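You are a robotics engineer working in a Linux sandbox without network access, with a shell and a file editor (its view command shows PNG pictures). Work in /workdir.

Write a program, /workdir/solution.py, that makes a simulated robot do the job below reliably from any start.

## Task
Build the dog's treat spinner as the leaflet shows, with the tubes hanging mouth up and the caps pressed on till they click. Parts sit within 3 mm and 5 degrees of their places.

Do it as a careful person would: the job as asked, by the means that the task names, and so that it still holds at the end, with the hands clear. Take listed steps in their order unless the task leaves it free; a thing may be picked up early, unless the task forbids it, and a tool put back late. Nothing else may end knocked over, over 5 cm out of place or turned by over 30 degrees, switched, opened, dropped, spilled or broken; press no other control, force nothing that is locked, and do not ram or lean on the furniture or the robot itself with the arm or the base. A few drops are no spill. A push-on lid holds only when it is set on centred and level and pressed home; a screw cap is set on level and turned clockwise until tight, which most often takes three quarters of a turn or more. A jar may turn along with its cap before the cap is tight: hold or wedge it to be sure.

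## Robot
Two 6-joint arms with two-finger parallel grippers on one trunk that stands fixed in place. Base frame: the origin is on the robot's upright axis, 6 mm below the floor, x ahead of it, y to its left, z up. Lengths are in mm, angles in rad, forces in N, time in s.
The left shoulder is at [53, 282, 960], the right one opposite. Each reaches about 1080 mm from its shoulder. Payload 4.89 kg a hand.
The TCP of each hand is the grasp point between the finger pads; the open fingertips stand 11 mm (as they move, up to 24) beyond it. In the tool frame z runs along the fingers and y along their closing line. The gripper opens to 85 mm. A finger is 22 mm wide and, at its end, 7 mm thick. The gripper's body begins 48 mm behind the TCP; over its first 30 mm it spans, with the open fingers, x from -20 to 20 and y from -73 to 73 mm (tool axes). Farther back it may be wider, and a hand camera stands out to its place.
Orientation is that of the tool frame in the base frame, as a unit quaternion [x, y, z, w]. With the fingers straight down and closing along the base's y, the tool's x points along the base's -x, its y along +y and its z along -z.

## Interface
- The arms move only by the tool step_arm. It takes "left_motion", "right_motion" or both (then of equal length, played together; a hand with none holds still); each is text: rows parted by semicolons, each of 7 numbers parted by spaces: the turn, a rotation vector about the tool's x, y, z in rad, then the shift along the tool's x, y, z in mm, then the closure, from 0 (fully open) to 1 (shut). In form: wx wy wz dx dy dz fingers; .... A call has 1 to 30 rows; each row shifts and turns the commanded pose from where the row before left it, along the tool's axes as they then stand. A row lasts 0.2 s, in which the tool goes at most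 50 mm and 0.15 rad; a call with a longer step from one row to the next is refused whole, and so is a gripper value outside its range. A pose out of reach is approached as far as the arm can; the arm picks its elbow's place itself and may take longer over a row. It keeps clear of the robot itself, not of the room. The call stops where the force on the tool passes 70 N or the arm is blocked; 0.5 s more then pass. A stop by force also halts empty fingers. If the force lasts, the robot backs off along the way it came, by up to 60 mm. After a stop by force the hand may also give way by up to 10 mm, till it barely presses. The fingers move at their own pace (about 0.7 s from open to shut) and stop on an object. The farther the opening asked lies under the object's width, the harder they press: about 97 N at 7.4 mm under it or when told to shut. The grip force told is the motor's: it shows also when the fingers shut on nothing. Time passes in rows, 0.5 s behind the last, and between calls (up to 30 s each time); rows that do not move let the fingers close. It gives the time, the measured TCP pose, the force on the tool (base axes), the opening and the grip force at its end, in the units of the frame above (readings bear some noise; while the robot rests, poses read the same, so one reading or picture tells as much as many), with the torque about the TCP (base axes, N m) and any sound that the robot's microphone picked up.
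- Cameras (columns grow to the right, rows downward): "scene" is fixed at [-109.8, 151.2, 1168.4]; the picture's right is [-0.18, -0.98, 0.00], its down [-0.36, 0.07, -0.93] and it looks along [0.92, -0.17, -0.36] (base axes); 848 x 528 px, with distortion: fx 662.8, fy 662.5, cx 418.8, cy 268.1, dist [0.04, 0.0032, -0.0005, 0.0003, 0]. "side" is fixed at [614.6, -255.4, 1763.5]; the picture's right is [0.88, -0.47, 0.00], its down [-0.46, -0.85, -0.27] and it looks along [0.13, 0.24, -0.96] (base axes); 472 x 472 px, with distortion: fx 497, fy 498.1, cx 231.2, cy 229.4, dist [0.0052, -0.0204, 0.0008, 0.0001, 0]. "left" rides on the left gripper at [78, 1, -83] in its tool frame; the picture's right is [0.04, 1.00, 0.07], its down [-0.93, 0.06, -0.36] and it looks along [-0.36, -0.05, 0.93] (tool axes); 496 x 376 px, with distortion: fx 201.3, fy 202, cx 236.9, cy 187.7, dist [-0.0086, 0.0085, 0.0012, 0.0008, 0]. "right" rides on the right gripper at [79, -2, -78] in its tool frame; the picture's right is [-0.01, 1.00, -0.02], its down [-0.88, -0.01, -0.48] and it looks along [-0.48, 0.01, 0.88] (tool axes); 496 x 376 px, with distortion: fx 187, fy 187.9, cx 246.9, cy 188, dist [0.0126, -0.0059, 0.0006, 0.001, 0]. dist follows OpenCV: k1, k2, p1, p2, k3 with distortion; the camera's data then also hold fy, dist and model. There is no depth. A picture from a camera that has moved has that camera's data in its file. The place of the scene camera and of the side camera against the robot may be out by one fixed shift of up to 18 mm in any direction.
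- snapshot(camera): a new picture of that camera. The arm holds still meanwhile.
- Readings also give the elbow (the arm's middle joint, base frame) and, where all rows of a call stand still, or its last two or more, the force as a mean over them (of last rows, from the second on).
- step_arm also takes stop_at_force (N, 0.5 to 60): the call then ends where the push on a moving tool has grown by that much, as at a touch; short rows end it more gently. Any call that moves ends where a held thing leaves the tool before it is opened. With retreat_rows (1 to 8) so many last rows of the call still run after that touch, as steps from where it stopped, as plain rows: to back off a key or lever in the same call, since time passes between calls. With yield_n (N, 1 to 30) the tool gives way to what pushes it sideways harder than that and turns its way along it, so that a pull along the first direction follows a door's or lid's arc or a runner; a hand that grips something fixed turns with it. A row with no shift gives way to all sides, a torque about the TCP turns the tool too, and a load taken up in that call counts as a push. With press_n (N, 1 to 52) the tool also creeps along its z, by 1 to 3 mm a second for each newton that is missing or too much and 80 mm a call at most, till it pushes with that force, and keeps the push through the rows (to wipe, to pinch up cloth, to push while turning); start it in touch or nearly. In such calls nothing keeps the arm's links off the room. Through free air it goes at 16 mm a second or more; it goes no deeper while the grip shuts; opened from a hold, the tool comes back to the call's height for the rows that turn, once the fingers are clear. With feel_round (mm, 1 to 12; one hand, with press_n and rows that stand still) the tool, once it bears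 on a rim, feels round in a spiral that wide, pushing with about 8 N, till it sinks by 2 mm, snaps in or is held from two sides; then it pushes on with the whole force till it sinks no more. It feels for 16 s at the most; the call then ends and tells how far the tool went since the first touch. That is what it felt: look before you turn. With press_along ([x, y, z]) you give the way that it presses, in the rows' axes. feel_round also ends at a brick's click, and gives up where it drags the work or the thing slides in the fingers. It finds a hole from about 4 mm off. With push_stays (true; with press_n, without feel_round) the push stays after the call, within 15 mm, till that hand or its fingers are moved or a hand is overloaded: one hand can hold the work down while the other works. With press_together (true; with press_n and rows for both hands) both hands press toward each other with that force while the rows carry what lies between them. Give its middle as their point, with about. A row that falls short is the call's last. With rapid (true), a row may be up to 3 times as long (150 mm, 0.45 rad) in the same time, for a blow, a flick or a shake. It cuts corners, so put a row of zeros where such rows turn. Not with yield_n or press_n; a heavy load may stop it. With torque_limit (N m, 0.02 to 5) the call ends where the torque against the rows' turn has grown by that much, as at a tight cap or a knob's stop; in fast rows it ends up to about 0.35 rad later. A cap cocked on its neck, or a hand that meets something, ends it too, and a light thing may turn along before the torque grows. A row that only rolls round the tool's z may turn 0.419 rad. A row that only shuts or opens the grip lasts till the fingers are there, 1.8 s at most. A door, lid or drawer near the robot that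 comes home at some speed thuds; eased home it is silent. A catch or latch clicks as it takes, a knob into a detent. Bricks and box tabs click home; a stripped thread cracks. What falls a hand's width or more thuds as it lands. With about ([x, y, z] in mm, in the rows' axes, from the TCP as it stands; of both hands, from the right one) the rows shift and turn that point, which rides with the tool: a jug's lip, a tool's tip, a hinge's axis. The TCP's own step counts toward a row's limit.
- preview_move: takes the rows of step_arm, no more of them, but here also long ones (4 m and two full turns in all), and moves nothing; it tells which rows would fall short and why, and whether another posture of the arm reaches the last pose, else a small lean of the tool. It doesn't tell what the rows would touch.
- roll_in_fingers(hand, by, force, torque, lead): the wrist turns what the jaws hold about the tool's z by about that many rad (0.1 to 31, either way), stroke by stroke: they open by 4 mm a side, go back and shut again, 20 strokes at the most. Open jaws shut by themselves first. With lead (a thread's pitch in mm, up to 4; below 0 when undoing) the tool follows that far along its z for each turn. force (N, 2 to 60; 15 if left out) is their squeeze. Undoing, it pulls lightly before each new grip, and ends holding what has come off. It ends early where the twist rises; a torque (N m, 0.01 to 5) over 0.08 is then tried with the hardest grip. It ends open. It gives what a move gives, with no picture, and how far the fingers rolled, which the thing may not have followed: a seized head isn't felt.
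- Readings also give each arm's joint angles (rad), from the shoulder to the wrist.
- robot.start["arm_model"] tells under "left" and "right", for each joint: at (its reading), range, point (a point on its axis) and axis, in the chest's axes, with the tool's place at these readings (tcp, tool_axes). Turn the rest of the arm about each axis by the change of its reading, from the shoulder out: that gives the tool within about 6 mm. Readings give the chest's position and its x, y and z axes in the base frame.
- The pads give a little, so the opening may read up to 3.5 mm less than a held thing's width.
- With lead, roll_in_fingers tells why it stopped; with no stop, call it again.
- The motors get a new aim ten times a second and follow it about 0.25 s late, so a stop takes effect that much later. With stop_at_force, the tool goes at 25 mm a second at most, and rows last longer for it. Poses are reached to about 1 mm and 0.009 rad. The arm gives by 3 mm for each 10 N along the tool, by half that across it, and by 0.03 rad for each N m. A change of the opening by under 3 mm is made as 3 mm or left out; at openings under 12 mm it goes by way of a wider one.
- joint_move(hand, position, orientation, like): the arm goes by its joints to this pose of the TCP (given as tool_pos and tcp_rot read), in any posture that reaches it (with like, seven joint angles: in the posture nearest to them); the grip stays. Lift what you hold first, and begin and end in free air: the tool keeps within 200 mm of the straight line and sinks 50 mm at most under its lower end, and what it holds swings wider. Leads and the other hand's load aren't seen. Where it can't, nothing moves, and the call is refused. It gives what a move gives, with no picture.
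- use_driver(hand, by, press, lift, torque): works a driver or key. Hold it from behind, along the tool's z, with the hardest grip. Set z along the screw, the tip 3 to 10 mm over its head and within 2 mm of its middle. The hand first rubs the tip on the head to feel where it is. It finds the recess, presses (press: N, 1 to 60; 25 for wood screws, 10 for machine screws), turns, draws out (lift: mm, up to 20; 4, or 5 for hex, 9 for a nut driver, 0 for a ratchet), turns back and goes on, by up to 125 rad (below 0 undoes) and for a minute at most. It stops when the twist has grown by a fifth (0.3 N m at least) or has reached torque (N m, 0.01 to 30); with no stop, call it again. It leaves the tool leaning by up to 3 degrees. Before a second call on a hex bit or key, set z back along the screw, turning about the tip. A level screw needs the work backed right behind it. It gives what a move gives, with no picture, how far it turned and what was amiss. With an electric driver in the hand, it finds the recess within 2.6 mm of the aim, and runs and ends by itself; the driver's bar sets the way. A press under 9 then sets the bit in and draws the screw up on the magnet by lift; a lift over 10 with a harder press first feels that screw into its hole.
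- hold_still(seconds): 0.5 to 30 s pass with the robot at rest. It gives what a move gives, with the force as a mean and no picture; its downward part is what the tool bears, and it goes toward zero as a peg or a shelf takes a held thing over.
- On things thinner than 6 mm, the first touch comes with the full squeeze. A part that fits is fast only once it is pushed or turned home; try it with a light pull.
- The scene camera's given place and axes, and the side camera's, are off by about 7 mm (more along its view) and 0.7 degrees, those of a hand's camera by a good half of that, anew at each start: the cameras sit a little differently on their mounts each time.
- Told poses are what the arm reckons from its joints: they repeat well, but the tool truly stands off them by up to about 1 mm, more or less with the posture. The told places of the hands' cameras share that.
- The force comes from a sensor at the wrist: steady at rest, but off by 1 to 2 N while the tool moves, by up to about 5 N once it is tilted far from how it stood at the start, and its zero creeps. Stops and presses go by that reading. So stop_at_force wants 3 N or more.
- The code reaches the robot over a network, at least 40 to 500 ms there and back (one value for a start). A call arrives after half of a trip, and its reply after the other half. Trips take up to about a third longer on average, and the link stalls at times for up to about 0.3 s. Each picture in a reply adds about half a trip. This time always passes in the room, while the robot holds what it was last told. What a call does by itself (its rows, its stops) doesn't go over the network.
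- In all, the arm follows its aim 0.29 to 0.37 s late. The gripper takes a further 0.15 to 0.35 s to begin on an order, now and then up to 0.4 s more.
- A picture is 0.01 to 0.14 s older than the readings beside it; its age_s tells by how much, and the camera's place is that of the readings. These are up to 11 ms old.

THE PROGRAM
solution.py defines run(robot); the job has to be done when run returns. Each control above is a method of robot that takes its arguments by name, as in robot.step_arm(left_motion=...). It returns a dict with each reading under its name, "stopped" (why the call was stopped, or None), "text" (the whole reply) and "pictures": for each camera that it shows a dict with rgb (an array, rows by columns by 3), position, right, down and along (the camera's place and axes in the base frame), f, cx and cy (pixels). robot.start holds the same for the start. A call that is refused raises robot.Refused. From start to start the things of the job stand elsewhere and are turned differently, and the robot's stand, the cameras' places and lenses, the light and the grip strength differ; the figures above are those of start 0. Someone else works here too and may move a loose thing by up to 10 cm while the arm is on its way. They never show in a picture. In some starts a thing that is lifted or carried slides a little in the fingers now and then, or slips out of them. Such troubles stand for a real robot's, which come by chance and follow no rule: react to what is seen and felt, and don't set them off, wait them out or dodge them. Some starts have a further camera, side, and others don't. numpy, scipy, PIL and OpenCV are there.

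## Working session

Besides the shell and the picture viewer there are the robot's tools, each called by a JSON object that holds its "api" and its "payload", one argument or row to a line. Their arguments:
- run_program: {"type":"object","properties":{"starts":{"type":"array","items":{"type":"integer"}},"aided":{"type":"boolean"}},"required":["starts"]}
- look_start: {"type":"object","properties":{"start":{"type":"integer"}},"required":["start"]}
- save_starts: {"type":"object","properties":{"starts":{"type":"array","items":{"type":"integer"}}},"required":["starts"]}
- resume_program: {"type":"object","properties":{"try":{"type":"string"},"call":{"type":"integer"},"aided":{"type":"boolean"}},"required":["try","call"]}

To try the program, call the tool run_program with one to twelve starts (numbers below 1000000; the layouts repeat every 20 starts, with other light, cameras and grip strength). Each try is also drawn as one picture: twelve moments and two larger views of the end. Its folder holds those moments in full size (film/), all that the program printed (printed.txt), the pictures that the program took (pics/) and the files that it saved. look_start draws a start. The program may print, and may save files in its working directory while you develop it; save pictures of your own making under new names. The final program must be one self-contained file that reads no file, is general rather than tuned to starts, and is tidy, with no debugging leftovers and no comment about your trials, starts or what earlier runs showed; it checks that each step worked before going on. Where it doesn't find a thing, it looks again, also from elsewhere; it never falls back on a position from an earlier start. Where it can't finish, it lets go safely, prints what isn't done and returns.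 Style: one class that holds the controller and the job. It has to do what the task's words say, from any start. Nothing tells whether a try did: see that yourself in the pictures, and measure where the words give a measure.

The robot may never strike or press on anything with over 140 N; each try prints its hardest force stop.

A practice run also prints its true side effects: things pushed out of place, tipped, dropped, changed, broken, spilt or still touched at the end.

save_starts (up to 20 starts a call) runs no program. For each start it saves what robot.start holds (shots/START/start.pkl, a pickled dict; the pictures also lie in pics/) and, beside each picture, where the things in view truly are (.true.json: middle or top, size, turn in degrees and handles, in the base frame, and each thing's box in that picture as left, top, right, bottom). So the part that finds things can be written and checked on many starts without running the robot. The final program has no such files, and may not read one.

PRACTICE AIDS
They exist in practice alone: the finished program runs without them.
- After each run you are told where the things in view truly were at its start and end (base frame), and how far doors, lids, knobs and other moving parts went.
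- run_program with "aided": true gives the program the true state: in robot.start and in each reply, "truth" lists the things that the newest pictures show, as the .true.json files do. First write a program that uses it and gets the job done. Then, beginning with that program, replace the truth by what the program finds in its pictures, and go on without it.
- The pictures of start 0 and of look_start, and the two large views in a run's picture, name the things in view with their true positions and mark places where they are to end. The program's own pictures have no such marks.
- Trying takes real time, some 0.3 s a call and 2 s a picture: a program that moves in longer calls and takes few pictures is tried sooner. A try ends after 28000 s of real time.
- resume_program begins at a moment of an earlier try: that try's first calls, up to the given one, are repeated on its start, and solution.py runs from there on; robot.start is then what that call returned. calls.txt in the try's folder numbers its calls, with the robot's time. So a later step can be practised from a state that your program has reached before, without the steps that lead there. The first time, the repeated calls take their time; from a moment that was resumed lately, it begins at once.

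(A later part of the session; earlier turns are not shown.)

```bash
cd /workdir/dev; wc -l *_*.py; cat a_geom.py b_vis.py
```

```text
   231 a_geom.py
   492 b_vis.py
   195 c_ctl.py
     4 collect_head.py
    32 collect_tail.py
   367 d_see.py
   147 e_plan.py
   303 f_job.py
    29 z_log.py
  1800 total
"""Builds the treat spinner: four posts into the base, three tubes into the forks, four caps on top.

Lengths are in mm, angles in rad, and a pose is a 4 x 4 matrix in the base frame.
"""
from contextlib import suppress
from functools import lru_cache
from itertools import combinations, permutations, product
from types import SimpleNamespace as Record

import cv2
import numpy as np
from scipy import ndimage
from scipy.spatial.transform import Rotation

DEG = np.pi / 180
X, Y, Z = np.eye(3)
DOWN = np.diag([-1.0, 1.0, -1.0])
HALF_TURN = np.diag([-1.0, -1.0, 1.0, 1.0])
FLIP = np.diag([1.0, -1.0, -1.0, 1.0])

# The robot.
HANDS = ("left", "right")
SIDE = {"left": 1, "right": -1}
OTHER = {"left": "right", "right": "left"}
UPPER_ARM, FOREARM, WRIST_OFFSET, WRIST_LINK, HAND_LENGTH = 425.0, 392.2, 134.0, 100.0, 242.0
FULL_OPENING = 85.2
CAMERA_PLACE = np.array([80.0, 0.0, -81.0])
CAMERA_DOUBT = np.array([2.5, 2.5, 5, 0.4 * DEG, 0.4 * DEG, 0.4 * DEG, 0.008, 1, 1, 0.003])  # see correct_view
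FINGER_GAP = {False: 6.0, True: 3.0}  # between an open finger and the part, usually and where it is snug
SQUEEZE = 14.0  # how far under a part's width the fingers are asked to go
TOUCH = 5.0  # N
MOST_STEPS, MOST_SETBACKS = 32, 14
FLIGHT_LEVEL = 145.0  # above the table; lower down the hands only move up and down
FREE_RAY = np.array([-0.19, 0.0, 0.98])  # the middle of what a hand's camera sees past the fingers

# The kit at scale 1. Its scale is measured at the start.
SIZE = {"base": np.array([310.0, 130.0, 33.0]), "post": np.array([18.0, 36.0, 110.0]),
        "tube": np.array([45.4, 45.4, 81.6]), "cap": np.array([24.7, 42.7, 18.0])}
PITCH = 80.05
SOCKET = np.array([18.7, 36.7, 20.0])
SLOT_WIDTH, SLOT_DEPTH = 9.0, 22.0
RIM_RADIUS, BORE_RADIUS = 21.1, 12.4
PIN_HEIGHT, PIN_RADIUS, PIN_REACH, BOSS_RADIUS, BOSS_REACH = 17.2, 3.8, 38.3, 7.7, 28.5
CAP_OVERLAP, CAP_WALL = 8.0, 3.0
ENTRY = {"post": SOCKET[2], "tube": SLOT_DEPTH + BOSS_RADIUS - PIN_RADIUS, "cap": CAP_OVERLAP}  # way into the seat
LIFT = {"post": 45.0, "tube": 92.0, "cap": 35.0}  # straight up till the part is clear of its neighbours
TOLERANCE = 3.0, 5 * DEG
TUBE_COLOURS = ("red", "yellow", "blue")
KIT = (*product(["tube"], TUBE_COLOURS), ("post", "wood"), ("cap", "green"))
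SURE = {"post": 0.43, "tube": 0.42, "cap": 0.55}  # the share of its edges that shows a part to be there
HUES = {"wood": (-22, 62), "red": (-40, 18), "yellow": (31, 76), "green": (88, 168), "blue": (185, 250)}
FACES = {"post": (-X, X, Y, -Y, Z, -Z), "tube": (Z, Y, -Y, -Z), "cap": (Z, X, -X, Y, -Y, -Z)}  # can lie uppermost

# The leaflet's sheet: its slope, its drawings as (darkness, outline), and the view from above on it.
SHEET_SLOPE, SHEET_HEIGHT, SHEET_FOOT = 62 * DEG, 297.0, -96.0
DRAWINGS = [(1.0, [(75, 40), (197, 40), (197, 91), (75, 91)]),
            (0.9, [(-58, 61), (44, 33), (62, 52), (47, 86), (-43, 109), (-46, 79)]),
            (0.5, [(-192, 39), (-91, 13), (-72, 34), (-93, 66), (-173, 86)]),
            (1.0, [(-194, 197), (-175, 218), (-72, 194), (-88, 165), (-193, 188)]),
            (0.5, [(-58, 170), (42, 146), (61, 168), (-40, 192)]),
            (0.55, [(77, 170), (177, 146), (196, 168), (170, 215), (105, 232)])]
HANDY = (-250, -390), (430, -150)  # corners of the stretch of table that both arms reach, in the leaflet's frame
PROPS = (312, 568, 730)  # where along the leaflet the props of the next stands are, roughly
PLAN_MIDDLE, PLAN_PITCH = np.array([136.0, 65.5, 0.0]), 31.7


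# ---------------------------------------------------------------------------- geometry

def turn(vector):
    """The rotation matrix of a rotation vector."""
    return cv2.Rodrigues(np.asarray(vector, float))[0]


def turn_vector(rotation):
    return Rotation.from_matrix(rotation).as_rotvec()


def make_pose(position=(0, 0, 0), rotation=np.eye(3)):
    pose = np.eye(4)
    pose[:3, :3], pose[:3, 3] = rotation, position
    return pose


def inverse(pose):
    return make_pose(-pose[:3, :3].T @ pose[:3, 3], pose[:3, :3].T)


def shifted(pose, shift):
    moved = np.array(pose, float)
    moved[..., :3, 3] += shift
    return moved


def carry(pose, points):
    """Points given in a pose's frame, in the frame that the pose is given in."""
    return np.asarray(points, float) @ pose[:3, :3].T + pose[:3, 3]


def norm(vectors):
    return np.linalg.norm(vectors, axis=-1)


def pose_gap(a, b):
    """The distance and the angle between two poses."""
    return norm(a[:3, 3] - b[:3, 3]), norm(turn_vector(a[:3, :3].T @ b[:3, :3]))


def hand_rotation(twist, swing=(0, 0, 0)):
    """Fingers down, twisted about the vertical, then swung by a level rotation vector."""
    return turn(swing) @ turn(twist * Z) @ DOWN


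def twist_and_swing(rotation):
    axis = np.cross(-Z, rotation[:, 2])
    swing = axis / max(norm(axis), 1e-9) * np.arctan2(norm(axis), -rotation[2, 2])
    rest = turn(-swing) @ rotation @ DOWN
    return np.arctan2(rest[1, 0], rest[0, 0]), swing


def between(start, goal, stride=45.0, long_way=False):
    """Poses one row apart that lead from start to goal, the hand twisting the short or the long way."""
    twist0, swing0 = twist_and_swing(start[:3, :3])
    twist1, swing1 = twist_and_swing(goal[:3, :3])
    twist = (twist1 - twist0 + np.pi) % (2 * np.pi) - np.pi
    if long_way:
        twist -= np.copysign(2 * np.pi, twist)
    shift, swing = goal[:3, 3] - start[:3, 3], swing1 - swing0
    count = int(np.ceil(max(norm(shift) / stride, (abs(twist) + norm(swing)) / 0.145, 1)))
    return [make_pose(start[:3, 3] + t * shift, hand_rotation(twist0 + t * twist, swing0 + t * swing))
            for t in np.arange(1, count + 1) / count]


def solid(pose, half, is_round=False):
    """A box, or a cylinder about its z."""
    return Record(pose=pose, half=np.asarray(half, float), is_round=is_round)


def block(frame, low, high):
    """The box between two corners given in a frame."""
    low, high = np.asarray(low, float), np.asarray(high, float)
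    return solid(frame @ make_pose((low + high) / 2), (high - low) / 2)


def distance_to(body, points):
    """The signed distance of points from a solid."""
    local = (points - body.pose[:3, 3]) @ body.pose[:3, :3]
    x, y, z = (np.abs(local[..., i]) - body.half[i] for i in range(3))
    if body.is_round:
        x, y = np.hypot(local[..., 0], local[..., 1]) - body.half[0], -1e3
    outside = np.sqrt(np.maximum(x, 0) ** 2 + np.maximum(y, 0) ** 2 + np.maximum(z, 0) ** 2)
    return outside + np.minimum(np.maximum(np.maximum(x, y), z), 0)


def hides(body, eye, points, grow=0.0):
    """Which points a solid hides from the eye."""
    origin = (eye - body.pose[:3, 3]) @ body.pose[:3, :3]
    rays = (points - eye) @ body.pose[:3, :3] + 1e-9
    half = body.half + grow
    ends = np.stack([(-half - origin) / rays, (half - origin) / rays])
    enter, leave = ends.min(0).max(1), ends.max(0).min(1)
    if body.is_round:
        a, b = (rays[:, :2] ** 2).sum(1), rays[:, :2] @ origin[:2]
        root = np.sqrt(np.maximum(b * b - a * (origin[:2] @ origin[:2] - half[0] ** 2), 0))
        enter, leave = np.maximum(enter, (-b - root) / a), np.minimum(leave, (root - b) / a)
    return (enter < leave) & (enter < 1) & (leave > 0)


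# ---------------------------------------------------------------------------- the arm's shape

def nearer_hand(point):
    return "left" if point[1] > 0 else "right"


def fingertip(opening):
    """How far the fingertips stand beyond the TCP."""
    return np.interp(opening, [0, 18, 36, 48, 60, 72, 85], [23.6, 23.8, 22.6, 21.0, 18.5, 15.2, 10.4])


def hand_spheres(opening):
    """Rows of x, y, z and radius that fill the hand and its camera, in the tool frame."""
    inner, tip, knuckle = opening / 2, fingertip(opening), 40 + 0.15 * opening
    finger = [(x, inner + 3.5, tip - z, 3.8) for x in (-7.5, -2.5, 2.5, 7.5) for z in (3.8, 9, 15)]
    finger += [(x, inner + 6.5, tip - 1, 1) for x in (-10.3, -3.5, 3.5, 10.3)]
    finger += [(x, inner + 6.5, tip - z, 7) for x in (-6, 0, 6) for z in (22, 30, 37)]
    finger += [(x, inner + 11, tip - 48, 11) for x in (-8, 8)]
    finger += [(x, (inner + 17 + knuckle) / 2, (tip - 112) / 2, 13) for x in (-6, 6)]
    finger += [(x, (inner + 17) / 2, -50, 11) for x in (-9, 9)]
    finger += [(0, knuckle, -68, 20), (0, 22, -70, 22), (0, 40, -90, 20)]
    body = [(0, 0, -70, 22), (0, 0, -105, 40), (88, 0, -98, 27), (58, 0, -118, 14), (-42, 0, -105, 19)]
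    body += [(0, 0, -z, 44) for z in (130, 160, 190, 215)] + [(0, 0, -242, 52), (0, 0, -262, 52)]
    return np.array(finger + [(x, -y, z, r) for x, y, z, r in finger] + body, float)


def posture(hand, poses):
    """The arm's posture at tool poses: its links as spheres, its wrist's roll, and its strain.

    The strain is 0 well inside the working range and 1 at the limit of what the arm is asked to do.
    """
    side, tool_x, tool_z = SIDE[hand], poses[:, :3, 0], poses[:, :3, 2]
    root = np.array([60.0, 420.0 * side, 960.0])
    wrist = poses[:, :3, 3] - HAND_LENGTH * tool_z - root
    span = np.maximum(norm(wrist[:, :2]), WRIST_OFFSET)
    heading = np.arctan2(wrist[:, 1], wrist[:, 0]) + side * np.arcsin(WRIST_OFFSET / span)
    ahead = np.stack([np.cos(heading), np.sin(heading), 0 * heading], 1)
    across = np.cross(Z, ahead)
    pitch = np.arctan2(-(tool_z * ahead).sum(1), -tool_z[:, 2])
    link = np.cos(pitch)[:, None] * ahead - np.sin(pitch)[:, None] * Z
    joint = wrist - WRIST_LINK * link
    forearm_end = joint + side * WRIST_OFFSET * across
    stretch = norm(forearm_end)
    bend = (UPPER_ARM ** 2 + stretch ** 2 - FOREARM ** 2) / (2 * UPPER_ARM * stretch)
    rise = np.arcsin(forearm_end[:, 2] / stretch) + np.arccos(np.clip(bend, -1, 1))
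    elbow = UPPER_ARM * (np.cos(rise)[:, None] * ahead + np.sin(rise)[:, None] * Z)
    roll = np.arctan2((np.cross(-link, tool_x) * tool_z).sum(1), -(link * tool_x).sum(1))
    sway = np.arcsin(np.clip((tool_z * across).sum(1), -1, 1))
    strain = np.max([(stretch - 750) / 61, (330 - stretch) / 80, (np.abs(roll) - 2.4) / 0.48,
                     (np.abs(sway) / DEG - 55) / 17, (pitch / DEG - 45) / 20, (-pitch / DEG - 65) / 20,
                     0 * roll], 0)
    centres = [(wrist + joint) / 2, joint, (joint + forearm_end) / 2]
    centres += [forearm_end + t * (elbow - forearm_end) for t in np.linspace(0, 1, 8)]
    return Record(centres=np.stack(centres, 1) + root, radii=np.array([48, 58, 48] + [58] * 7 + [70]),
                  roll=roll, strain=strain)


def arm_spheres(hand, poses, spheres):
    """The centres and radii of the spheres that ride with the tool, followed by those of the arm."""
    arm = posture(hand, poses)
    riding = spheres[:, :3] @ poses[:, :3, :3].transpose(0, 2, 1) + poses[:, None, :3, 3]
    return np.concatenate([riding, arm.centres], 1), np.concatenate([spheres[:, 3], arm.radii])


# ---------------------------------------------------------------------------- the parts' shapes

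def make_part(kind, pose, colour=None):
    return Record(kind=kind, pose=pose, colour=colour or ("green" if kind == "cap" else "wood"))


def sheet_of(leaflet):
    """The frame of the leaflet's sheet: x to the right, y up the page."""
    return leaflet @ make_pose(SHEET_FOOT * Y, turn(SHEET_SLOPE * X))


def solids_of(part, scale):
    half = SIZE[part.kind] * scale / 2
    if part.kind != "tube":
        return [solid(part.pose, half)]
    axle = part.pose @ make_pose(PIN_HEIGHT * scale * Z, turn(90 * DEG * Y))
    return [solid(part.pose, half, True), solid(axle, scale * np.array([BOSS_RADIUS, BOSS_RADIUS, BOSS_REACH]), True),
            solid(axle, scale * np.array([PIN_RADIUS, PIN_RADIUS, PIN_REACH]), True)]


def part_spheres(kind, pose, scale):
    """Rows of x, y, z and radius that fill a part at a pose."""
    rows = {"post": [(0, y, z, 9) for y in (-9.5, 9.5) for z in np.linspace(-46, 46, 7)],
            "tube": [(0, 0, z, 23) for z in (-18, 0, 18)] + [(x, 0, PIN_HEIGHT, 4.5) for x in (-34, -27, 27, 34)]
            + [(17 * np.cos(a), 17 * np.sin(a), -35, 6) for a in np.arange(6) * 60 * DEG],
            "cap": [(x, y, 0, 9) for x in (-4, 4) for y in (-13, 0, 13)]}[kind]
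    rows = scale * np.array(rows, float)
    return np.column_stack([carry(pose, rows[:, :3]), rows[:, 3]])


def resting_pose(kind, face, spot, yaw, scale):
    """The pose of a part that rests on a spot with the given face uppermost."""
    along = X if face[2] else Z
    return make_pose(spot + np.abs(face) @ SIZE[kind] * scale * Z / 2, turn(yaw * Z) @ [along, np.cross(face, along), face])


@lru_cache(maxsize=None)
def grips_of(kind, scale):
    """The ways to hold a part: tool poses in its frame, with the width and the drawback of each."""
    yaws = {"post": {0: 0, 90: 0.8}, "cap": {0: 0, 90: 0.3},
            "tube": {yaw: min(abs(yaw), 45) / 100 for yaw in range(-75, 91, 15)}}[kind]
    heights = {"post": {47: 1.5, 38: 0.1, 25: 0, 0: 0.4, -30: 0.8, -47: 2}, "cap": {5: 1.5, 0: 0, -5: 1.5},
               "tube": {22: 0, 0: 0.6, -16: 0.8, -32: 2}}[kind]
    depths = (10,) if kind == "tube" else (6, 3, 0.5, -1.5)
    bodies = solids_of(make_part(kind, np.eye(4)), scale)
    poses, widths, costs = [], [], []
    for yaw in yaws:
        width = SIZE[kind][0 if yaw == 90 else 1] * scale
        spheres = hand_spheres(width + 1)
        for height, depth, angle, sign in product(heights, depths, range(0, 360, 10), (1, -1)):
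            closing = sign * turn(yaw * DEG * Z) @ Y
            approach = turn(angle * DEG * closing) @ -Z
            pose = make_pose(height * scale * Z + (depth - fingertip(width)) * approach,
                             np.array([np.cross(closing, approach), closing, approach]).T)
            if all(np.all(distance_to(body, carry(pose, spheres[:, :3])) > spheres[:, 3]) for body in bodies):
                poses.append(pose)
                widths.append(width)
                costs.append(yaws[yaw] + heights[height] + 0.05 * (10 - depth))
    return Record(poses=np.array(poses), widths=np.array(widths), costs=np.array(costs))


def way_out(kind, scale, poses, grips, opening):
    """For grips on a part at poses: the room that the open fingers have, and how far they draw back before rising."""
    spheres, bodies = hand_spheres(opening), solids_of(make_part(kind, np.eye(4)), scale)
    spheres = spheres[spheres[:, 3] < 15]
    points = spheres[:, :3] @ grips[:, :3, :3].transpose(0, 2, 1) + grips[:, None, :3, 3]
    room, back = np.full(len(grips), -np.inf), np.zeros(len(grips))
    for distance in (0, 20, 40):
        rest = np.flatnonzero(room < 2.5)
        steps = [(d, 0) for d in range(0, distance, 7)] + [(distance, rise) for rise in range(0, 66, 6)]
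        way = points[rest] + [rise * poses[rest, None, 2, :3] - d * grips[rest, None, :3, 2] for d, rise in steps]
        least = np.min([distance_to(body, way) - spheres[:, 3] for body in bodies], (0, 1, 3))
< truncated lines 314-472 >
...():
        off = np.abs((hue - (low + high) / 2 + 180) % 360 - 180) - (high - low) / 2
        view.maps[colour] = view.maps["any"] * ramp(off, 4, -4)
    view.vivid = 2.6 * smooth - 1.6 * smooth.mean(2, keepdims=True)


def grid_over(frame, low, high, step):
    """A grid of points in a frame's x-y plane."""
    x, y = np.meshgrid(np.arange(low[0], high[0], step), np.arange(low[1], high[1], step))
    return carry(frame, np.stack([x, y, 0 * x], -1))


def filled(views, colour, points):
    """From 0 to 1, how well the views agree that a thing of this colour is at the points."""
    pro = con = 0
    for view in views:
        pixels = project(view, points)
        weight = sample(view.free, pixels) * ramp(norm(points - view.pose[:3, 3]), 1000, 400)
        shown = sample(view.maps[colour], pixels)
        pro = pro + weight * shown
        con = con + weight * (sample(view.maps["pale"], pixels) + 0.1 * (1 - shown))
    return pro / (pro + (1 + 0.4 * pro) * con + 0.25)


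def silhouette(view, body):
    """The pixels that a solid covers."""
    corners = carry(body.pose, (body.half + 1) * list(product((-1, 1), repeat=3)))
    points = np.vstack([np.linspace(a, b, 7) for a, b in combinations(corners, 2)])
    points = points[carry(inverse(view.pose), points)[:, 2] > 10]
    mask = np.zeros(view.free.shape, np.uint8)
    if len(points):
        cv2.fillConvexPoly(mask, cv2.convexHull(np.rint(project(view, points)).astype(np.int32)), 1)
    return mask > 0


def unexplained(view, colour, parts, scale):
    """A view's map of a colour without the known parts. The posts' wood is yellower than the base's."""
    shown = view.maps[colour].copy()
    for part in parts:
        covered = silhouette(view, solids_of(part, scale)[0])
        if part.kind == "base" and covered.any():
            red, green, _ = cv2.split(cv2.GaussianBlur(view.rgb, (0, 0), 1) + 0.01)
            tint = np.log(green / red)
            tint = (tint[covered] - np.median(tint[covered])) * (-1 if colour == "red" else 1)
            shown[covered] *= ramp(tint, 0.05, 0.1) if colour == "wood" else ramp(tint, 0.12, 0.24)
        elif part.colour in (colour, "wood"):
            shown[covered] = 0
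    return shown


def spill(views, part, known, scale):
    """The share of a part's surroundings that has its colour: large where it is but a piece of a bigger thing."""
    shares = []
    for view in nearest_views(views, part.pose[:3, 3], 4):
        apart = cv2.distanceTransform(np.uint8(~silhouette(view, solids_of(part, scale)[0])), cv2.DIST_L2, 3)
        ring = (apart > 1) & (apart < 5)
        shares.append(unexplained(view, part.colour, known, scale)[ring].sum() / (ring.sum() + 1))
    return np.mean(shares or 1)


def vote(views, maps, points):
    """The share of the views in whose maps the points are marked."""
    marked = seen = 0
    for view, shown in zip(views, maps):
        pixels = project(view, points)
        weight = sample(view.free, pixels) * ramp(norm(points - view.pose[:3, 3]), 800, 300)
        marked, seen = marked + weight * sample(shown, pixels), seen + weight
    return marked / (seen + 0.5)


def find_rectangles(fill, grid, size, count, least):
    """Poses at which a rectangle of this size stands out in a map over a grid, the best first."""
    along = grid[0, 1] - grid[0, 0]
    step, heading = norm(along), np.arctan2(along[1], along[0])
    rim = 4 + 2 * step
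    reach = int((norm(size) / 2 + rim) / step) + 1
    x, y = np.meshgrid(*[np.arange(-reach, reach + 1) * step] * 2)
    yaws = np.arange(0, 180, 3 if max(size) > 80 else 10) * DEG
    scores = []
    for yaw in yaws:
        outside = np.maximum(np.abs(x * np.cos(yaw) + y * np.sin(yaw)) - size[0] / 2,
                             np.abs(y * np.cos(yaw) - x * np.sin(yaw)) - size[1] / 2)
        inner = ramp(outside, step / 2, -step / 2)
        ring = (1 - inner) * (outside < rim)
        kernel = inner / inner.sum() - ring / ring.sum()
        scores.append(cv2.filter2D(fill.astype(np.float32), -1, kernel, borderType=cv2.BORDER_REPLICATE))
    best, which, poses = np.max(scores, 0), np.argmax(scores, 0), []
    while len(poses) < count and best.max() > least:
        cell = np.unravel_index(best.argmax(), best.shape)
        poses.append(make_pose(grid[cell], turn((heading + yaws[which[cell]]) * Z)))
        best[(np.abs(carry(inverse(poses[-1]), grid)[..., :2]) < np.add(size, min(size) * 0.6) / 2).all(-1)] = 0
    return poses


def trace_edges(view, part, scale, blockers, reach, masked):
    """Looks across each edge of a part that the view should show, and rates the steps of colour there."""
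    eye = view.pose[:3, 3]
    samples, steel = edges_of(part, scale, eye)
    points, _, face_a, face_b = samples.transpose(1, 0, 2)
    shows_a, shows_b = ((points - eye) * face_b).sum(1) > 0, ((points - eye) * face_a).sum(1) > 0
    pixels = project(view, points)
    seen = (shows_a | shows_b) & (pixels > 4).all(1) & (pixels < np.array(view.rgb.shape[1::-1]) - 5).all(1)
    if masked:
        seen &= sample(view.free, pixels) > 0.9
    for body in solids_of(part, scale):
        seen &= ~hides(body, eye, points, -0.4)
    for body in blockers:
        seen &= ~hides(body, eye, points, 0.8)
    if seen.sum() < 2:
        return None
    samples, pixels, steel, shows_a, crease = (a[seen] for a in (samples, pixels, steel, shows_a, shows_a & shows_b))
    points = samples[:, 0]
    slope = np.stack([project(view, points + 0.5 * axis) - project(view, points - 0.5 * axis) for axis in (X, Y, Z)], 2)
    tangent = (slope @ samples[:, 1, :, None])[..., 0]
    tangent /= norm(tangent)[:, None] + 1e-9
    normal = tangent[:, ::-1] * (1, -1)
    widths = np.einsum("ni,nij,nkj->nk", normal, slope, samples[:, 2:])
    width = np.where(shows_a, widths[:, 0], widths[:, 1])
    normal *= -np.sign(width)[:, None]
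    width = np.where(crease, np.abs(widths).min(1), np.abs(width))

    offsets = np.arange(-reach - 2, reach + 2.1, 0.5)
    line = pixels[:, None] + offsets[:, None] * normal[:, None]
    colours = np.mean([sample(view.vivid, line + t * tangent[:, None]) for t in (-1.2, 0, 1.2)], 0)
    step = norm(np.gradient(colours, 0.5, axis=1))
    own = np.where(steel[:, None], 1 - sample(view.maps["any"], line), sample(view.maps[part.colour], line) ** 0.4)
    sight = (points - eye) / norm(points - eye)[:, None]
    inward = samples[:, 2:] / norm(samples[:, 2:])[..., None]
    glaring = ((inward[..., 2] < -0.7) & (np.abs((inward * sight[:, None]).sum(2) - 0.35) < 0.35)).any(1)
    own = np.maximum(own, (glaring & (not masked))[:, None] * sample(view.maps["pale"], line))
    before, here, after = step[:, 3:-5], step[:, 4:-4], step[:, 5:-3]
    rating = ramp(here / (colours[:, 4:-4].mean(2) + 0.15), 0.02, 0.09) * ((here > before) & (here >= after))
    rating *= own[:, :-8] * np.where(crease[:, None], 0.4 + 0.6 * own[:, 8:], 1 - 0.3 * own[:, 8:])
    places = offsets[4:-4] + 0.25 * np.clip((after - before) / np.maximum(2 * here - before - after, 1e-6), -1, 1)
    outward = (normal * (pixels - view.centre)).sum(1)
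    lens = np.column_stack([outward, normal, outward * norm((pixels - view.centre) / view.focal) ** 2])
    return Record(view=view, points=points, lens=lens, pull=np.einsum("ni,nij->nj", normal, slope), rating=rating,
                  places=places, weight=np.where((width > 0.6) & (width < 3.5), 0.15, 1.0))


def settle(slopes, traces, spread, so_far, search):
    """The change of the unknowns that lays the traced edges on steps of colour, and each edge's support."""
    rating, places, weight = (np.concatenate([getattr(t, name) for t in traces])
                              for name in ("rating", "places", "weight"))
    slopes, rows = slopes * spread, np.arange(len(slopes))
    narrow, wide = (1.6, 1.1, 0.8, 0.7, 0.7), (6, 4.5, 3.2, 2.2, 1.6, 1.1, 0.8, 0.7)
    beginnings = [(np.zeros(len(spread)), narrow)]
    if search:
        soft = ndimage.gaussian_filter1d(ndimage.maximum_filter1d(rating, 5, 1), 3.5, 1) * weight[:, None]
        soft[:, [0, -1]] = 0
        tries, some = np.random.default_rng(0).normal(size=(2000, len(spread))), rows[::len(rows) // 600 + 1]
        tries[::3] *= 0.4
        cells = np.rint(2 * tries @ slopes[some].T).astype(int) + rating.shape[1] // 2
        best = tries[np.argsort(-soft[some, cells.clip(0, rating.shape[1] - 1)].sum(1))[:4]]
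        beginnings += list(product(best, (narrow, wide)))
    peaks = np.argsort(-rating, 1)[:, :8]
    rating, places, results = rating[rows[:, None], peaks], places[rows[:, None], peaks], []
    for change, widths in beginnings:
        for width in widths:
            fitness = rating * np.exp(-0.5 * ((places - (slopes @ change)[:, None]) / width) ** 2)
            chosen = fitness.argmax(1)
            trust = weight * fitness[rows, chosen] / 0.6 ** 2
            change = np.linalg.solve(slopes.T * trust @ slopes + np.eye(len(spread)),
                                     slopes.T * trust @ places[rows, chosen] - so_far)
        results.append((weight @ fitness[rows, chosen] - 0.3 * norm(so_far + change) ** 2, change, fitness[rows, chosen]))
    return max(results, key=lambda result: result[0])[1:]


def fit_edges(views, parts, scale, shift, tilt, blockers=(), axes=np.eye(3), masked=True, grow=0.0, fixes=None):
    """Moves parts as one body so that their edges lie where the views show edges.

    shift and tilt say how far the body may be off along and about the given axes, grow how far its scale
    may be off. With fixes, the mounts of the cameras are fitted as well. The result holds the first part's
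    pose and the share of the edges that the pictures bear out, in all and view by view.
    """
    parts, views = [Record(**vars(part)) for part in parts], [Record(**vars(view)) for view in views]
    cameras, fixes = list(fixes or ()), dict(fixes or {})
    spread = np.array([*shift, *np.multiply(tilt, DEG), grow, *np.tile(CAMERA_DOUBT, len(cameras))])
    so_far = np.concatenate([np.zeros(7), *(fixes[name] / CAMERA_DOUBT for name in cameras)])
    result = Record(pose=parts[0].pose, scale=scale, fixes=fixes, support=0.0, supports=[0.0], count=0, evidence=0)
    bodies = [solids_of(part, scale) for part in parts]
    for reach in (int(np.clip(3.5 * max(shift), 6, 30)), 4, 3):
        middle = parts[0].pose[:3, 3]
        traces = [trace_edges(view, part, scale, list(blockers) + sum(bodies[:i] + bodies[i + 1:], []), reach, masked)
                  for view in views for i, part in enumerate(parts)]
        traces = [trace for trace in traces if trace]
        if not traces:
            return result
        slopes = []
        for trace in traces:
            pull, arm, camera = trace.pull, trace.points - middle, trace.view.pose
            mount = np.hstack([-pull @ camera[:3, :3], np.cross(pull, trace.points - camera[:3, 3]) @ camera[:3, :3],
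                               trace.lens])
            slopes.append(np.hstack([pull @ axes, np.cross(arm, pull) @ axes, (arm * pull).sum(1, keepdims=True)]
                                    + [mount * (name == trace.view.camera) for name in cameras]))
        change, support = settle(np.vstack(slopes), traces, spread, so_far, reach > 4)
        so_far, change = so_far + change, change * spread
        rotation, scale = turn(axes @ change[3:6]), scale * (1 + change[6])
        for part in parts:
            part.pose = make_pose(middle + axes @ change[:3] - rotation @ middle, rotation) @ part.pose
        bodies = [solids_of(part, scale) for part in parts]
        for name, step in zip(cameras, change[7:].reshape(-1, len(CAMERA_DOUBT))):
            fixes[name] = fixes[name] + step
        for view in views if fixes else ():
            correct_view(view, fixes[view.camera])
    weight = np.concatenate([trace.weight for trace in traces])
    owners = np.concatenate([[id(trace.view)] * len(trace.weight) for trace in traces])
    supports = [np.sum((weight * support)[owners == id(v)]) / (np.sum(weight[owners == id(v)]) + 1) for v in views]
    return Record(pose=parts[0].pose, scale=scale, fixes=fixes, supports=supports, count=weight.sum(),
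                  support=weight @ support / (weight.sum() + 1), evidence=weight @ (support - 0.3))


def match_leaflet(views, leaflets, step):
    """For each supposed pose of the leaflet, how well its drawings agree with the views, up to 1."""
    page = np.zeros((300, 420), np.float32)
    for darkness, outline in DRAWINGS:
        cv2.fillPoly(page, [np.array(outline) + (210, 0)], darkness)
    spots = grid_over(np.eye(4), (-204, 12), (205, 236), step).reshape(-1, 3)
    drawn = sample(cv2.GaussianBlur(page, (0, 0), step / 3), spots[:, :2] + (210, 0))
    spots, scores = carry(sheet_of(np.eye(4)), spots), []
    darkness = [cv2.GaussianBlur(1 - view.rgb.min(2), (0, 0), step / 8) for view in views]
    for batch in np.array_split(np.array(leaflets), len(leaflets) * len(spots) // 200000 + 1):
        points = spots @ batch[:, :3, :3].transpose(0, 2, 1) + batch[:, None, :3, 3]
        total, seen_in_all = 0, 0.25 * len(spots)
        for view, dark in zip(views, darkness):
            pixels = project(view, points)
            seen, shown = sample(view.free, pixels) > 0.9, sample(dark, pixels)
            count = seen.sum(1, keepdims=True) + 1e-6
            a, b = (seen * (c - (c * seen).sum(1, keepdims=True) / count) for c in (drawn, shown))
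            total = total + count[:, 0] * (a * b).sum(1) / np.sqrt((a * a).sum(1) * (b * b).sum(1) + 1e-3)
            seen_in_all = seen_in_all + count[:, 0]
        scores.append(total / seen_in_all)
    return np.concatenate(scores)


def refine_leaflet(views, leaflet, rise):
    """The best pose of the leaflet near a given one, whose height may be off by rise, and its match."""
    tries = np.random.default_rng(0).normal(size=(120, 4))
    tries[0] = 0
    for width in (8, 5, 3, 2, 1):
        poses = [leaflet @ make_pose(width * t[:3] * (1, 1, rise / 8), turn(width * t[3] * 0.3 * DEG * Z))
                 for t in tries]
        scores = match_leaflet(views, poses, 7)
        leaflet = poses[scores.argmax()]
    return leaflet, scores.max()


def read_order(view, leaflet):
    """The tubes' colours from left to right in the leaflet's view from above, or None if it isn't clear."""
    patch = grid_over(np.eye(4), (-2, -4), (3, 5), 2).reshape(-1, 3)
    row = PLAN_MIDDLE + np.arange(-3, 4)[:, None, None] * PLAN_PITCH / 2 * X + patch
    best, order = 0.5, None
    for slide in grid_over(np.eye(4), (-8, -8), (9, 9), 2).reshape(-1, 3):
        pixels = project(view, carry(sheet_of(leaflet), row + slide))
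        share = {colour: sample(view.maps[colour], pixels).mean(1) for colour in (*TUBE_COLOURS, "green")}
        for colours in permutations(TUBE_COLOURS):
            score = min(share["green"][::2].mean(), *(share[c][2 * i + 1] for i, c in enumerate(colours)))
            if score > best:
                best, order = score, colours
    return order
```

```bash
cd /workdir/dev; tail -5 a_geom.py; sed -n 1,165p b_vis.py
```

```text
    arm = posture(hand, poses)
    riding = spheres[:, :3] @ poses[:, :3, :3].transpose(0, 2, 1) + poses[:, None, :3, 3]
    return np.concatenate([riding, arm.centres], 1), np.concatenate([spheres[:, 3], arm.radii])


# ---------------------------------------------------------------------------- the parts' shapes

def make_part(kind, pose, colour=None):
    return Record(kind=kind, pose=pose, colour=colour or ("green" if kind == "cap" else "wood"))


def sheet_of(leaflet):
    """The frame of the leaflet's sheet: x to the right, y up the page."""
    return leaflet @ make_pose(SHEET_FOOT * Y, turn(SHEET_SLOPE * X))


def solids_of(part, scale):
    half = SIZE[part.kind] * scale / 2
    if part.kind != "tube":
        return [solid(part.pose, half)]
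    axle = part.pose @ make_pose(PIN_HEIGHT * scale * Z, turn(90 * DEG * Y))
    return [solid(part.pose, half, True), solid(axle, scale * np.array([BOSS_RADIUS, BOSS_RADIUS, BOSS_REACH]), True),
            solid(axle, scale * np.array([PIN_RADIUS, PIN_RADIUS, PIN_REACH]), True)]


def part_spheres(kind, pose, scale):
    """Rows of x, y, z and radius that fill a part at a pose."""
    rows = {"post": [(0, y, z, 9) for y in (-9.5, 9.5) for z in np.linspace(-46, 46, 7)],
            "tube": [(0, 0, z, 23) for z in (-18, 0, 18)] + [(x, 0, PIN_HEIGHT, 4.5) for x in (-34, -27, 27, 34)]
            + [(17 * np.cos(a), 17 * np.sin(a), -35, 6) for a in np.arange(6) * 60 * DEG],
            "cap": [(x, y, 0, 9) for x in (-4, 4) for y in (-13, 0, 13)]}[kind]
    rows = scale * np.array(rows, float)
    return np.column_stack([carry(pose, rows[:, :3]), rows[:, 3]])


def resting_pose(kind, face, spot, yaw, scale):
    """The pose of a part that rests on a spot with the given face uppermost."""
    along = X if face[2] else Z
    return make_pose(spot + np.abs(face) @ SIZE[kind] * scale * Z / 2, turn(yaw * Z) @ [along, np.cross(face, along), face])


@lru_cache(maxsize=None)
def grips_of(kind, scale):
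    """The ways to hold a part: tool poses in its frame, with the width and the drawback of each."""
    yaws = {"post": {0: 0, 90: 0.8}, "cap": {0: 0, 90: 0.3},
            "tube": {yaw: min(abs(yaw), 45) / 100 for yaw in range(-75, 91, 15)}}[kind]
    heights = {"post": {47: 1.5, 38: 0.1, 25: 0, 0: 0.4, -30: 0.8, -47: 2}, "cap": {5: 1.5, 0: 0, -5: 1.5},
               "tube": {22: 0, 0: 0.6, -16: 0.8, -32: 2}}[kind]
    depths = (10,) if kind == "tube" else (6, 3, 0.5, -1.5)
    bodies = solids_of(make_part(kind, np.eye(4)), scale)
    poses, widths, costs = [], [], []
    for yaw in yaws:
        width = SIZE[kind][0 if yaw == 90 else 1] * scale
        spheres = hand_spheres(width + 1)
        for height, depth, angle, sign in product(heights, depths, range(0, 360, 10), (1, -1)):
            closing = sign * turn(yaw * DEG * Z) @ Y
            approach = turn(angle * DEG * closing) @ -Z
            pose = make_pose(height * scale * Z + (depth - fingertip(width)) * approach,
                             np.array([np.cross(closing, approach), closing, approach]).T)
            if all(np.all(distance_to(body, carry(pose, spheres[:, :3])) > spheres[:, 3]) for body in bodies):
                poses.append(pose)
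                widths.append(width)
                costs.append(yaws[yaw] + heights[height] + 0.05 * (10 - depth))
    return Record(poses=np.array(poses), widths=np.array(widths), costs=np.array(costs))


def way_out(kind, scale, poses, grips, opening):
    """For grips on a part at poses: the room that the open fingers have, and how far they draw back before rising."""
    spheres, bodies = hand_spheres(opening), solids_of(make_part(kind, np.eye(4)), scale)
    spheres = spheres[spheres[:, 3] < 15]
    points = spheres[:, :3] @ grips[:, :3, :3].transpose(0, 2, 1) + grips[:, None, :3, 3]
    room, back = np.full(len(grips), -np.inf), np.zeros(len(grips))
    for distance in (0, 20, 40):
        rest = np.flatnonzero(room < 2.5)
        steps = [(d, 0) for d in range(0, distance, 7)] + [(distance, rise) for rise in range(0, 66, 6)]
        way = points[rest] + [rise * poses[rest, None, 2, :3] - d * grips[rest, None, :3, 2] for d, rise in steps]
        least = np.min([distance_to(body, way) - spheres[:, 3] for body in bodies], (0, 1, 3))
        better = least > room[rest] + 0.5
        room[rest[better]], back[rest[better]] = least[better], distance
    return room, back


def straight_edge(middle, half, face_a, face_b):
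    """Samples of an edge: point, direction, and the way across each of its two faces."""
    count = int(np.clip(norm(half) / 1.5, 3, 10) + norm(half) / 12)
    return [(middle + t * half, half / norm(half), face_a, face_b)
            for t in np.linspace(-1, 1, count) * (1 - 2.2 / norm(half))]


def round_edge(middle, axis, radius, inward, depth, count):
    """Samples of a rim; its flat face reaches inward from it, and its wall down the axis."""
    first = np.cross(axis, Y)
    spokes = [np.cos(a) * first + np.sin(a) * Y for a in np.arange(count) * 2 * np.pi / count]
    return [(middle + radius * spoke, np.cross(axis, spoke), -inward * spoke, -depth * axis) for spoke in spokes]


def hole_edges(middle, half_a, half_b, depth, land):
    """Samples of the rim of a rectangular hole."""
    return [sample for a, b in ((half_a, half_b), (half_b, half_a)) for sign in (-1, 1)
            for sample in straight_edge(middle + sign * a, b, sign * a / norm(a) * land, depth)]


@lru_cache(maxsize=None)
def fixed_edges(kind):
    """The samples of a part's edges at scale 1."""
    half = np.diag(SIZE[kind] / 2)
    if kind == "tube":
        radius, wall = RIM_RADIUS, RIM_RADIUS - BORE_RADIUS
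        samples = round_edge(half[2], Z, radius, wall, 80, 40) + round_edge(half[2], Z, BORE_RADIUS, -wall, 30, 32)
        samples += round_edge(Z - half[2], -Z, half[0, 0] - 0.2, radius, 80, 32)
        for end in (X, -X):
            samples += round_edge(PIN_HEIGHT * Z + BOSS_REACH * end, end, BOSS_RADIUS, 16, 8, 16)
        return np.array(samples)
    samples = [sample for a, b, c in (half, half[[1, 2, 0]], half[[2, 0, 1]]) for i, j in product((-1, 1), repeat=2)
               for sample in straight_edge(i * b + j * c, a, -2 * i * b, -2 * j * c)]
    if kind == "base":
        for k in range(4):
            samples += hole_edges(half[2] + (k - 1.5) * PITCH * X, SOCKET * X / 2, SOCKET * Y / 2, -60 * Z, 20)
    elif kind == "cap":
        samples += hole_edges(-half[2], half[0] - CAP_WALL * X, half[1] - CAP_WALL * Y, CAP_OVERLAP * Z, CAP_WALL)
    else:
        samples = [s for s in samples if abs(s[0][1]) > SLOT_WIDTH / 2 + 1.5 or s[0][2] < 0]
        for face in (-half[0], half[0]):
            samples += straight_edge(face + half[2] - SLOT_DEPTH * Z, SLOT_WIDTH / 2 * Y, -30 * Z, -2 * face)
            for side in (-Y, Y):
                samples += straight_edge(face + half[2] + (SLOT_WIDTH * side - SLOT_DEPTH * Z) / 2,
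                                         SLOT_DEPTH / 2 * Z, 13 * side, -2 * face)
    return np.array(samples)


def outline_edges(eye, middle, half, radius):
    """Samples of the two lines along which the eye sees a cylinder end."""
    axis = half / norm(half)
    toward = eye - middle - (eye - middle) @ axis * axis
    if norm(toward) < 1.5 * radius:
        return []
    near, toward = radius / norm(toward), toward / norm(toward)
    samples = []
    for sign in (-1, 1):
        spoke = near * toward + sign * np.sqrt(1 - near ** 2) * np.cross(axis, toward)
        away = sign * np.cross(axis, spoke)
        samples += straight_edge(middle + radius * spoke, half, -radius * (spoke + away), radius * (away - spoke))
    return samples


def edges_of(part, scale, eye):
    """A part's edge samples in the base frame, and which of them belong to its steel pins."""
    samples, steel = fixed_edges(part.kind), []
    if part.kind == "tube":
        eye = carry(inverse(part.pose), eye) / scale
        plastic = outline_edges(eye, 0 * Z, SIZE["tube"] * Z / 2, SIZE["tube"][0] / 2)
        for end in (X, -X):
            plastic += outline_edges(eye, PIN_HEIGHT * Z + (BOSS_REACH - 3.5) * end, 4 * end, BOSS_RADIUS)
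            steel += outline_edges(eye, PIN_HEIGHT * Z + (PIN_REACH - 4) * end, 5 * end, PIN_RADIUS)
            steel += round_edge(PIN_HEIGHT * Z + PIN_REACH * end, end, PIN_RADIUS, 8, 8, 8)
        samples = np.array([*samples, *plastic, *steel])
    samples = scale * samples @ part.pose[:3, :3].T
    samples[:, 0] += part.pose[:3, 3]
    return samples, np.arange(len(samples)) >= len(samples) - len(steel)


# ---------------------------------------------------------------------------- pictures

def ramp(values, low, high):
    return np.clip((values - low) / (high - low), 0, 1)


def project(view, points):
    """The pixels of points; those behind the camera or far to its side land outside the picture."""
    local = (points - view.pose[:3, 3]) @ view.pose[:3, :3]
```

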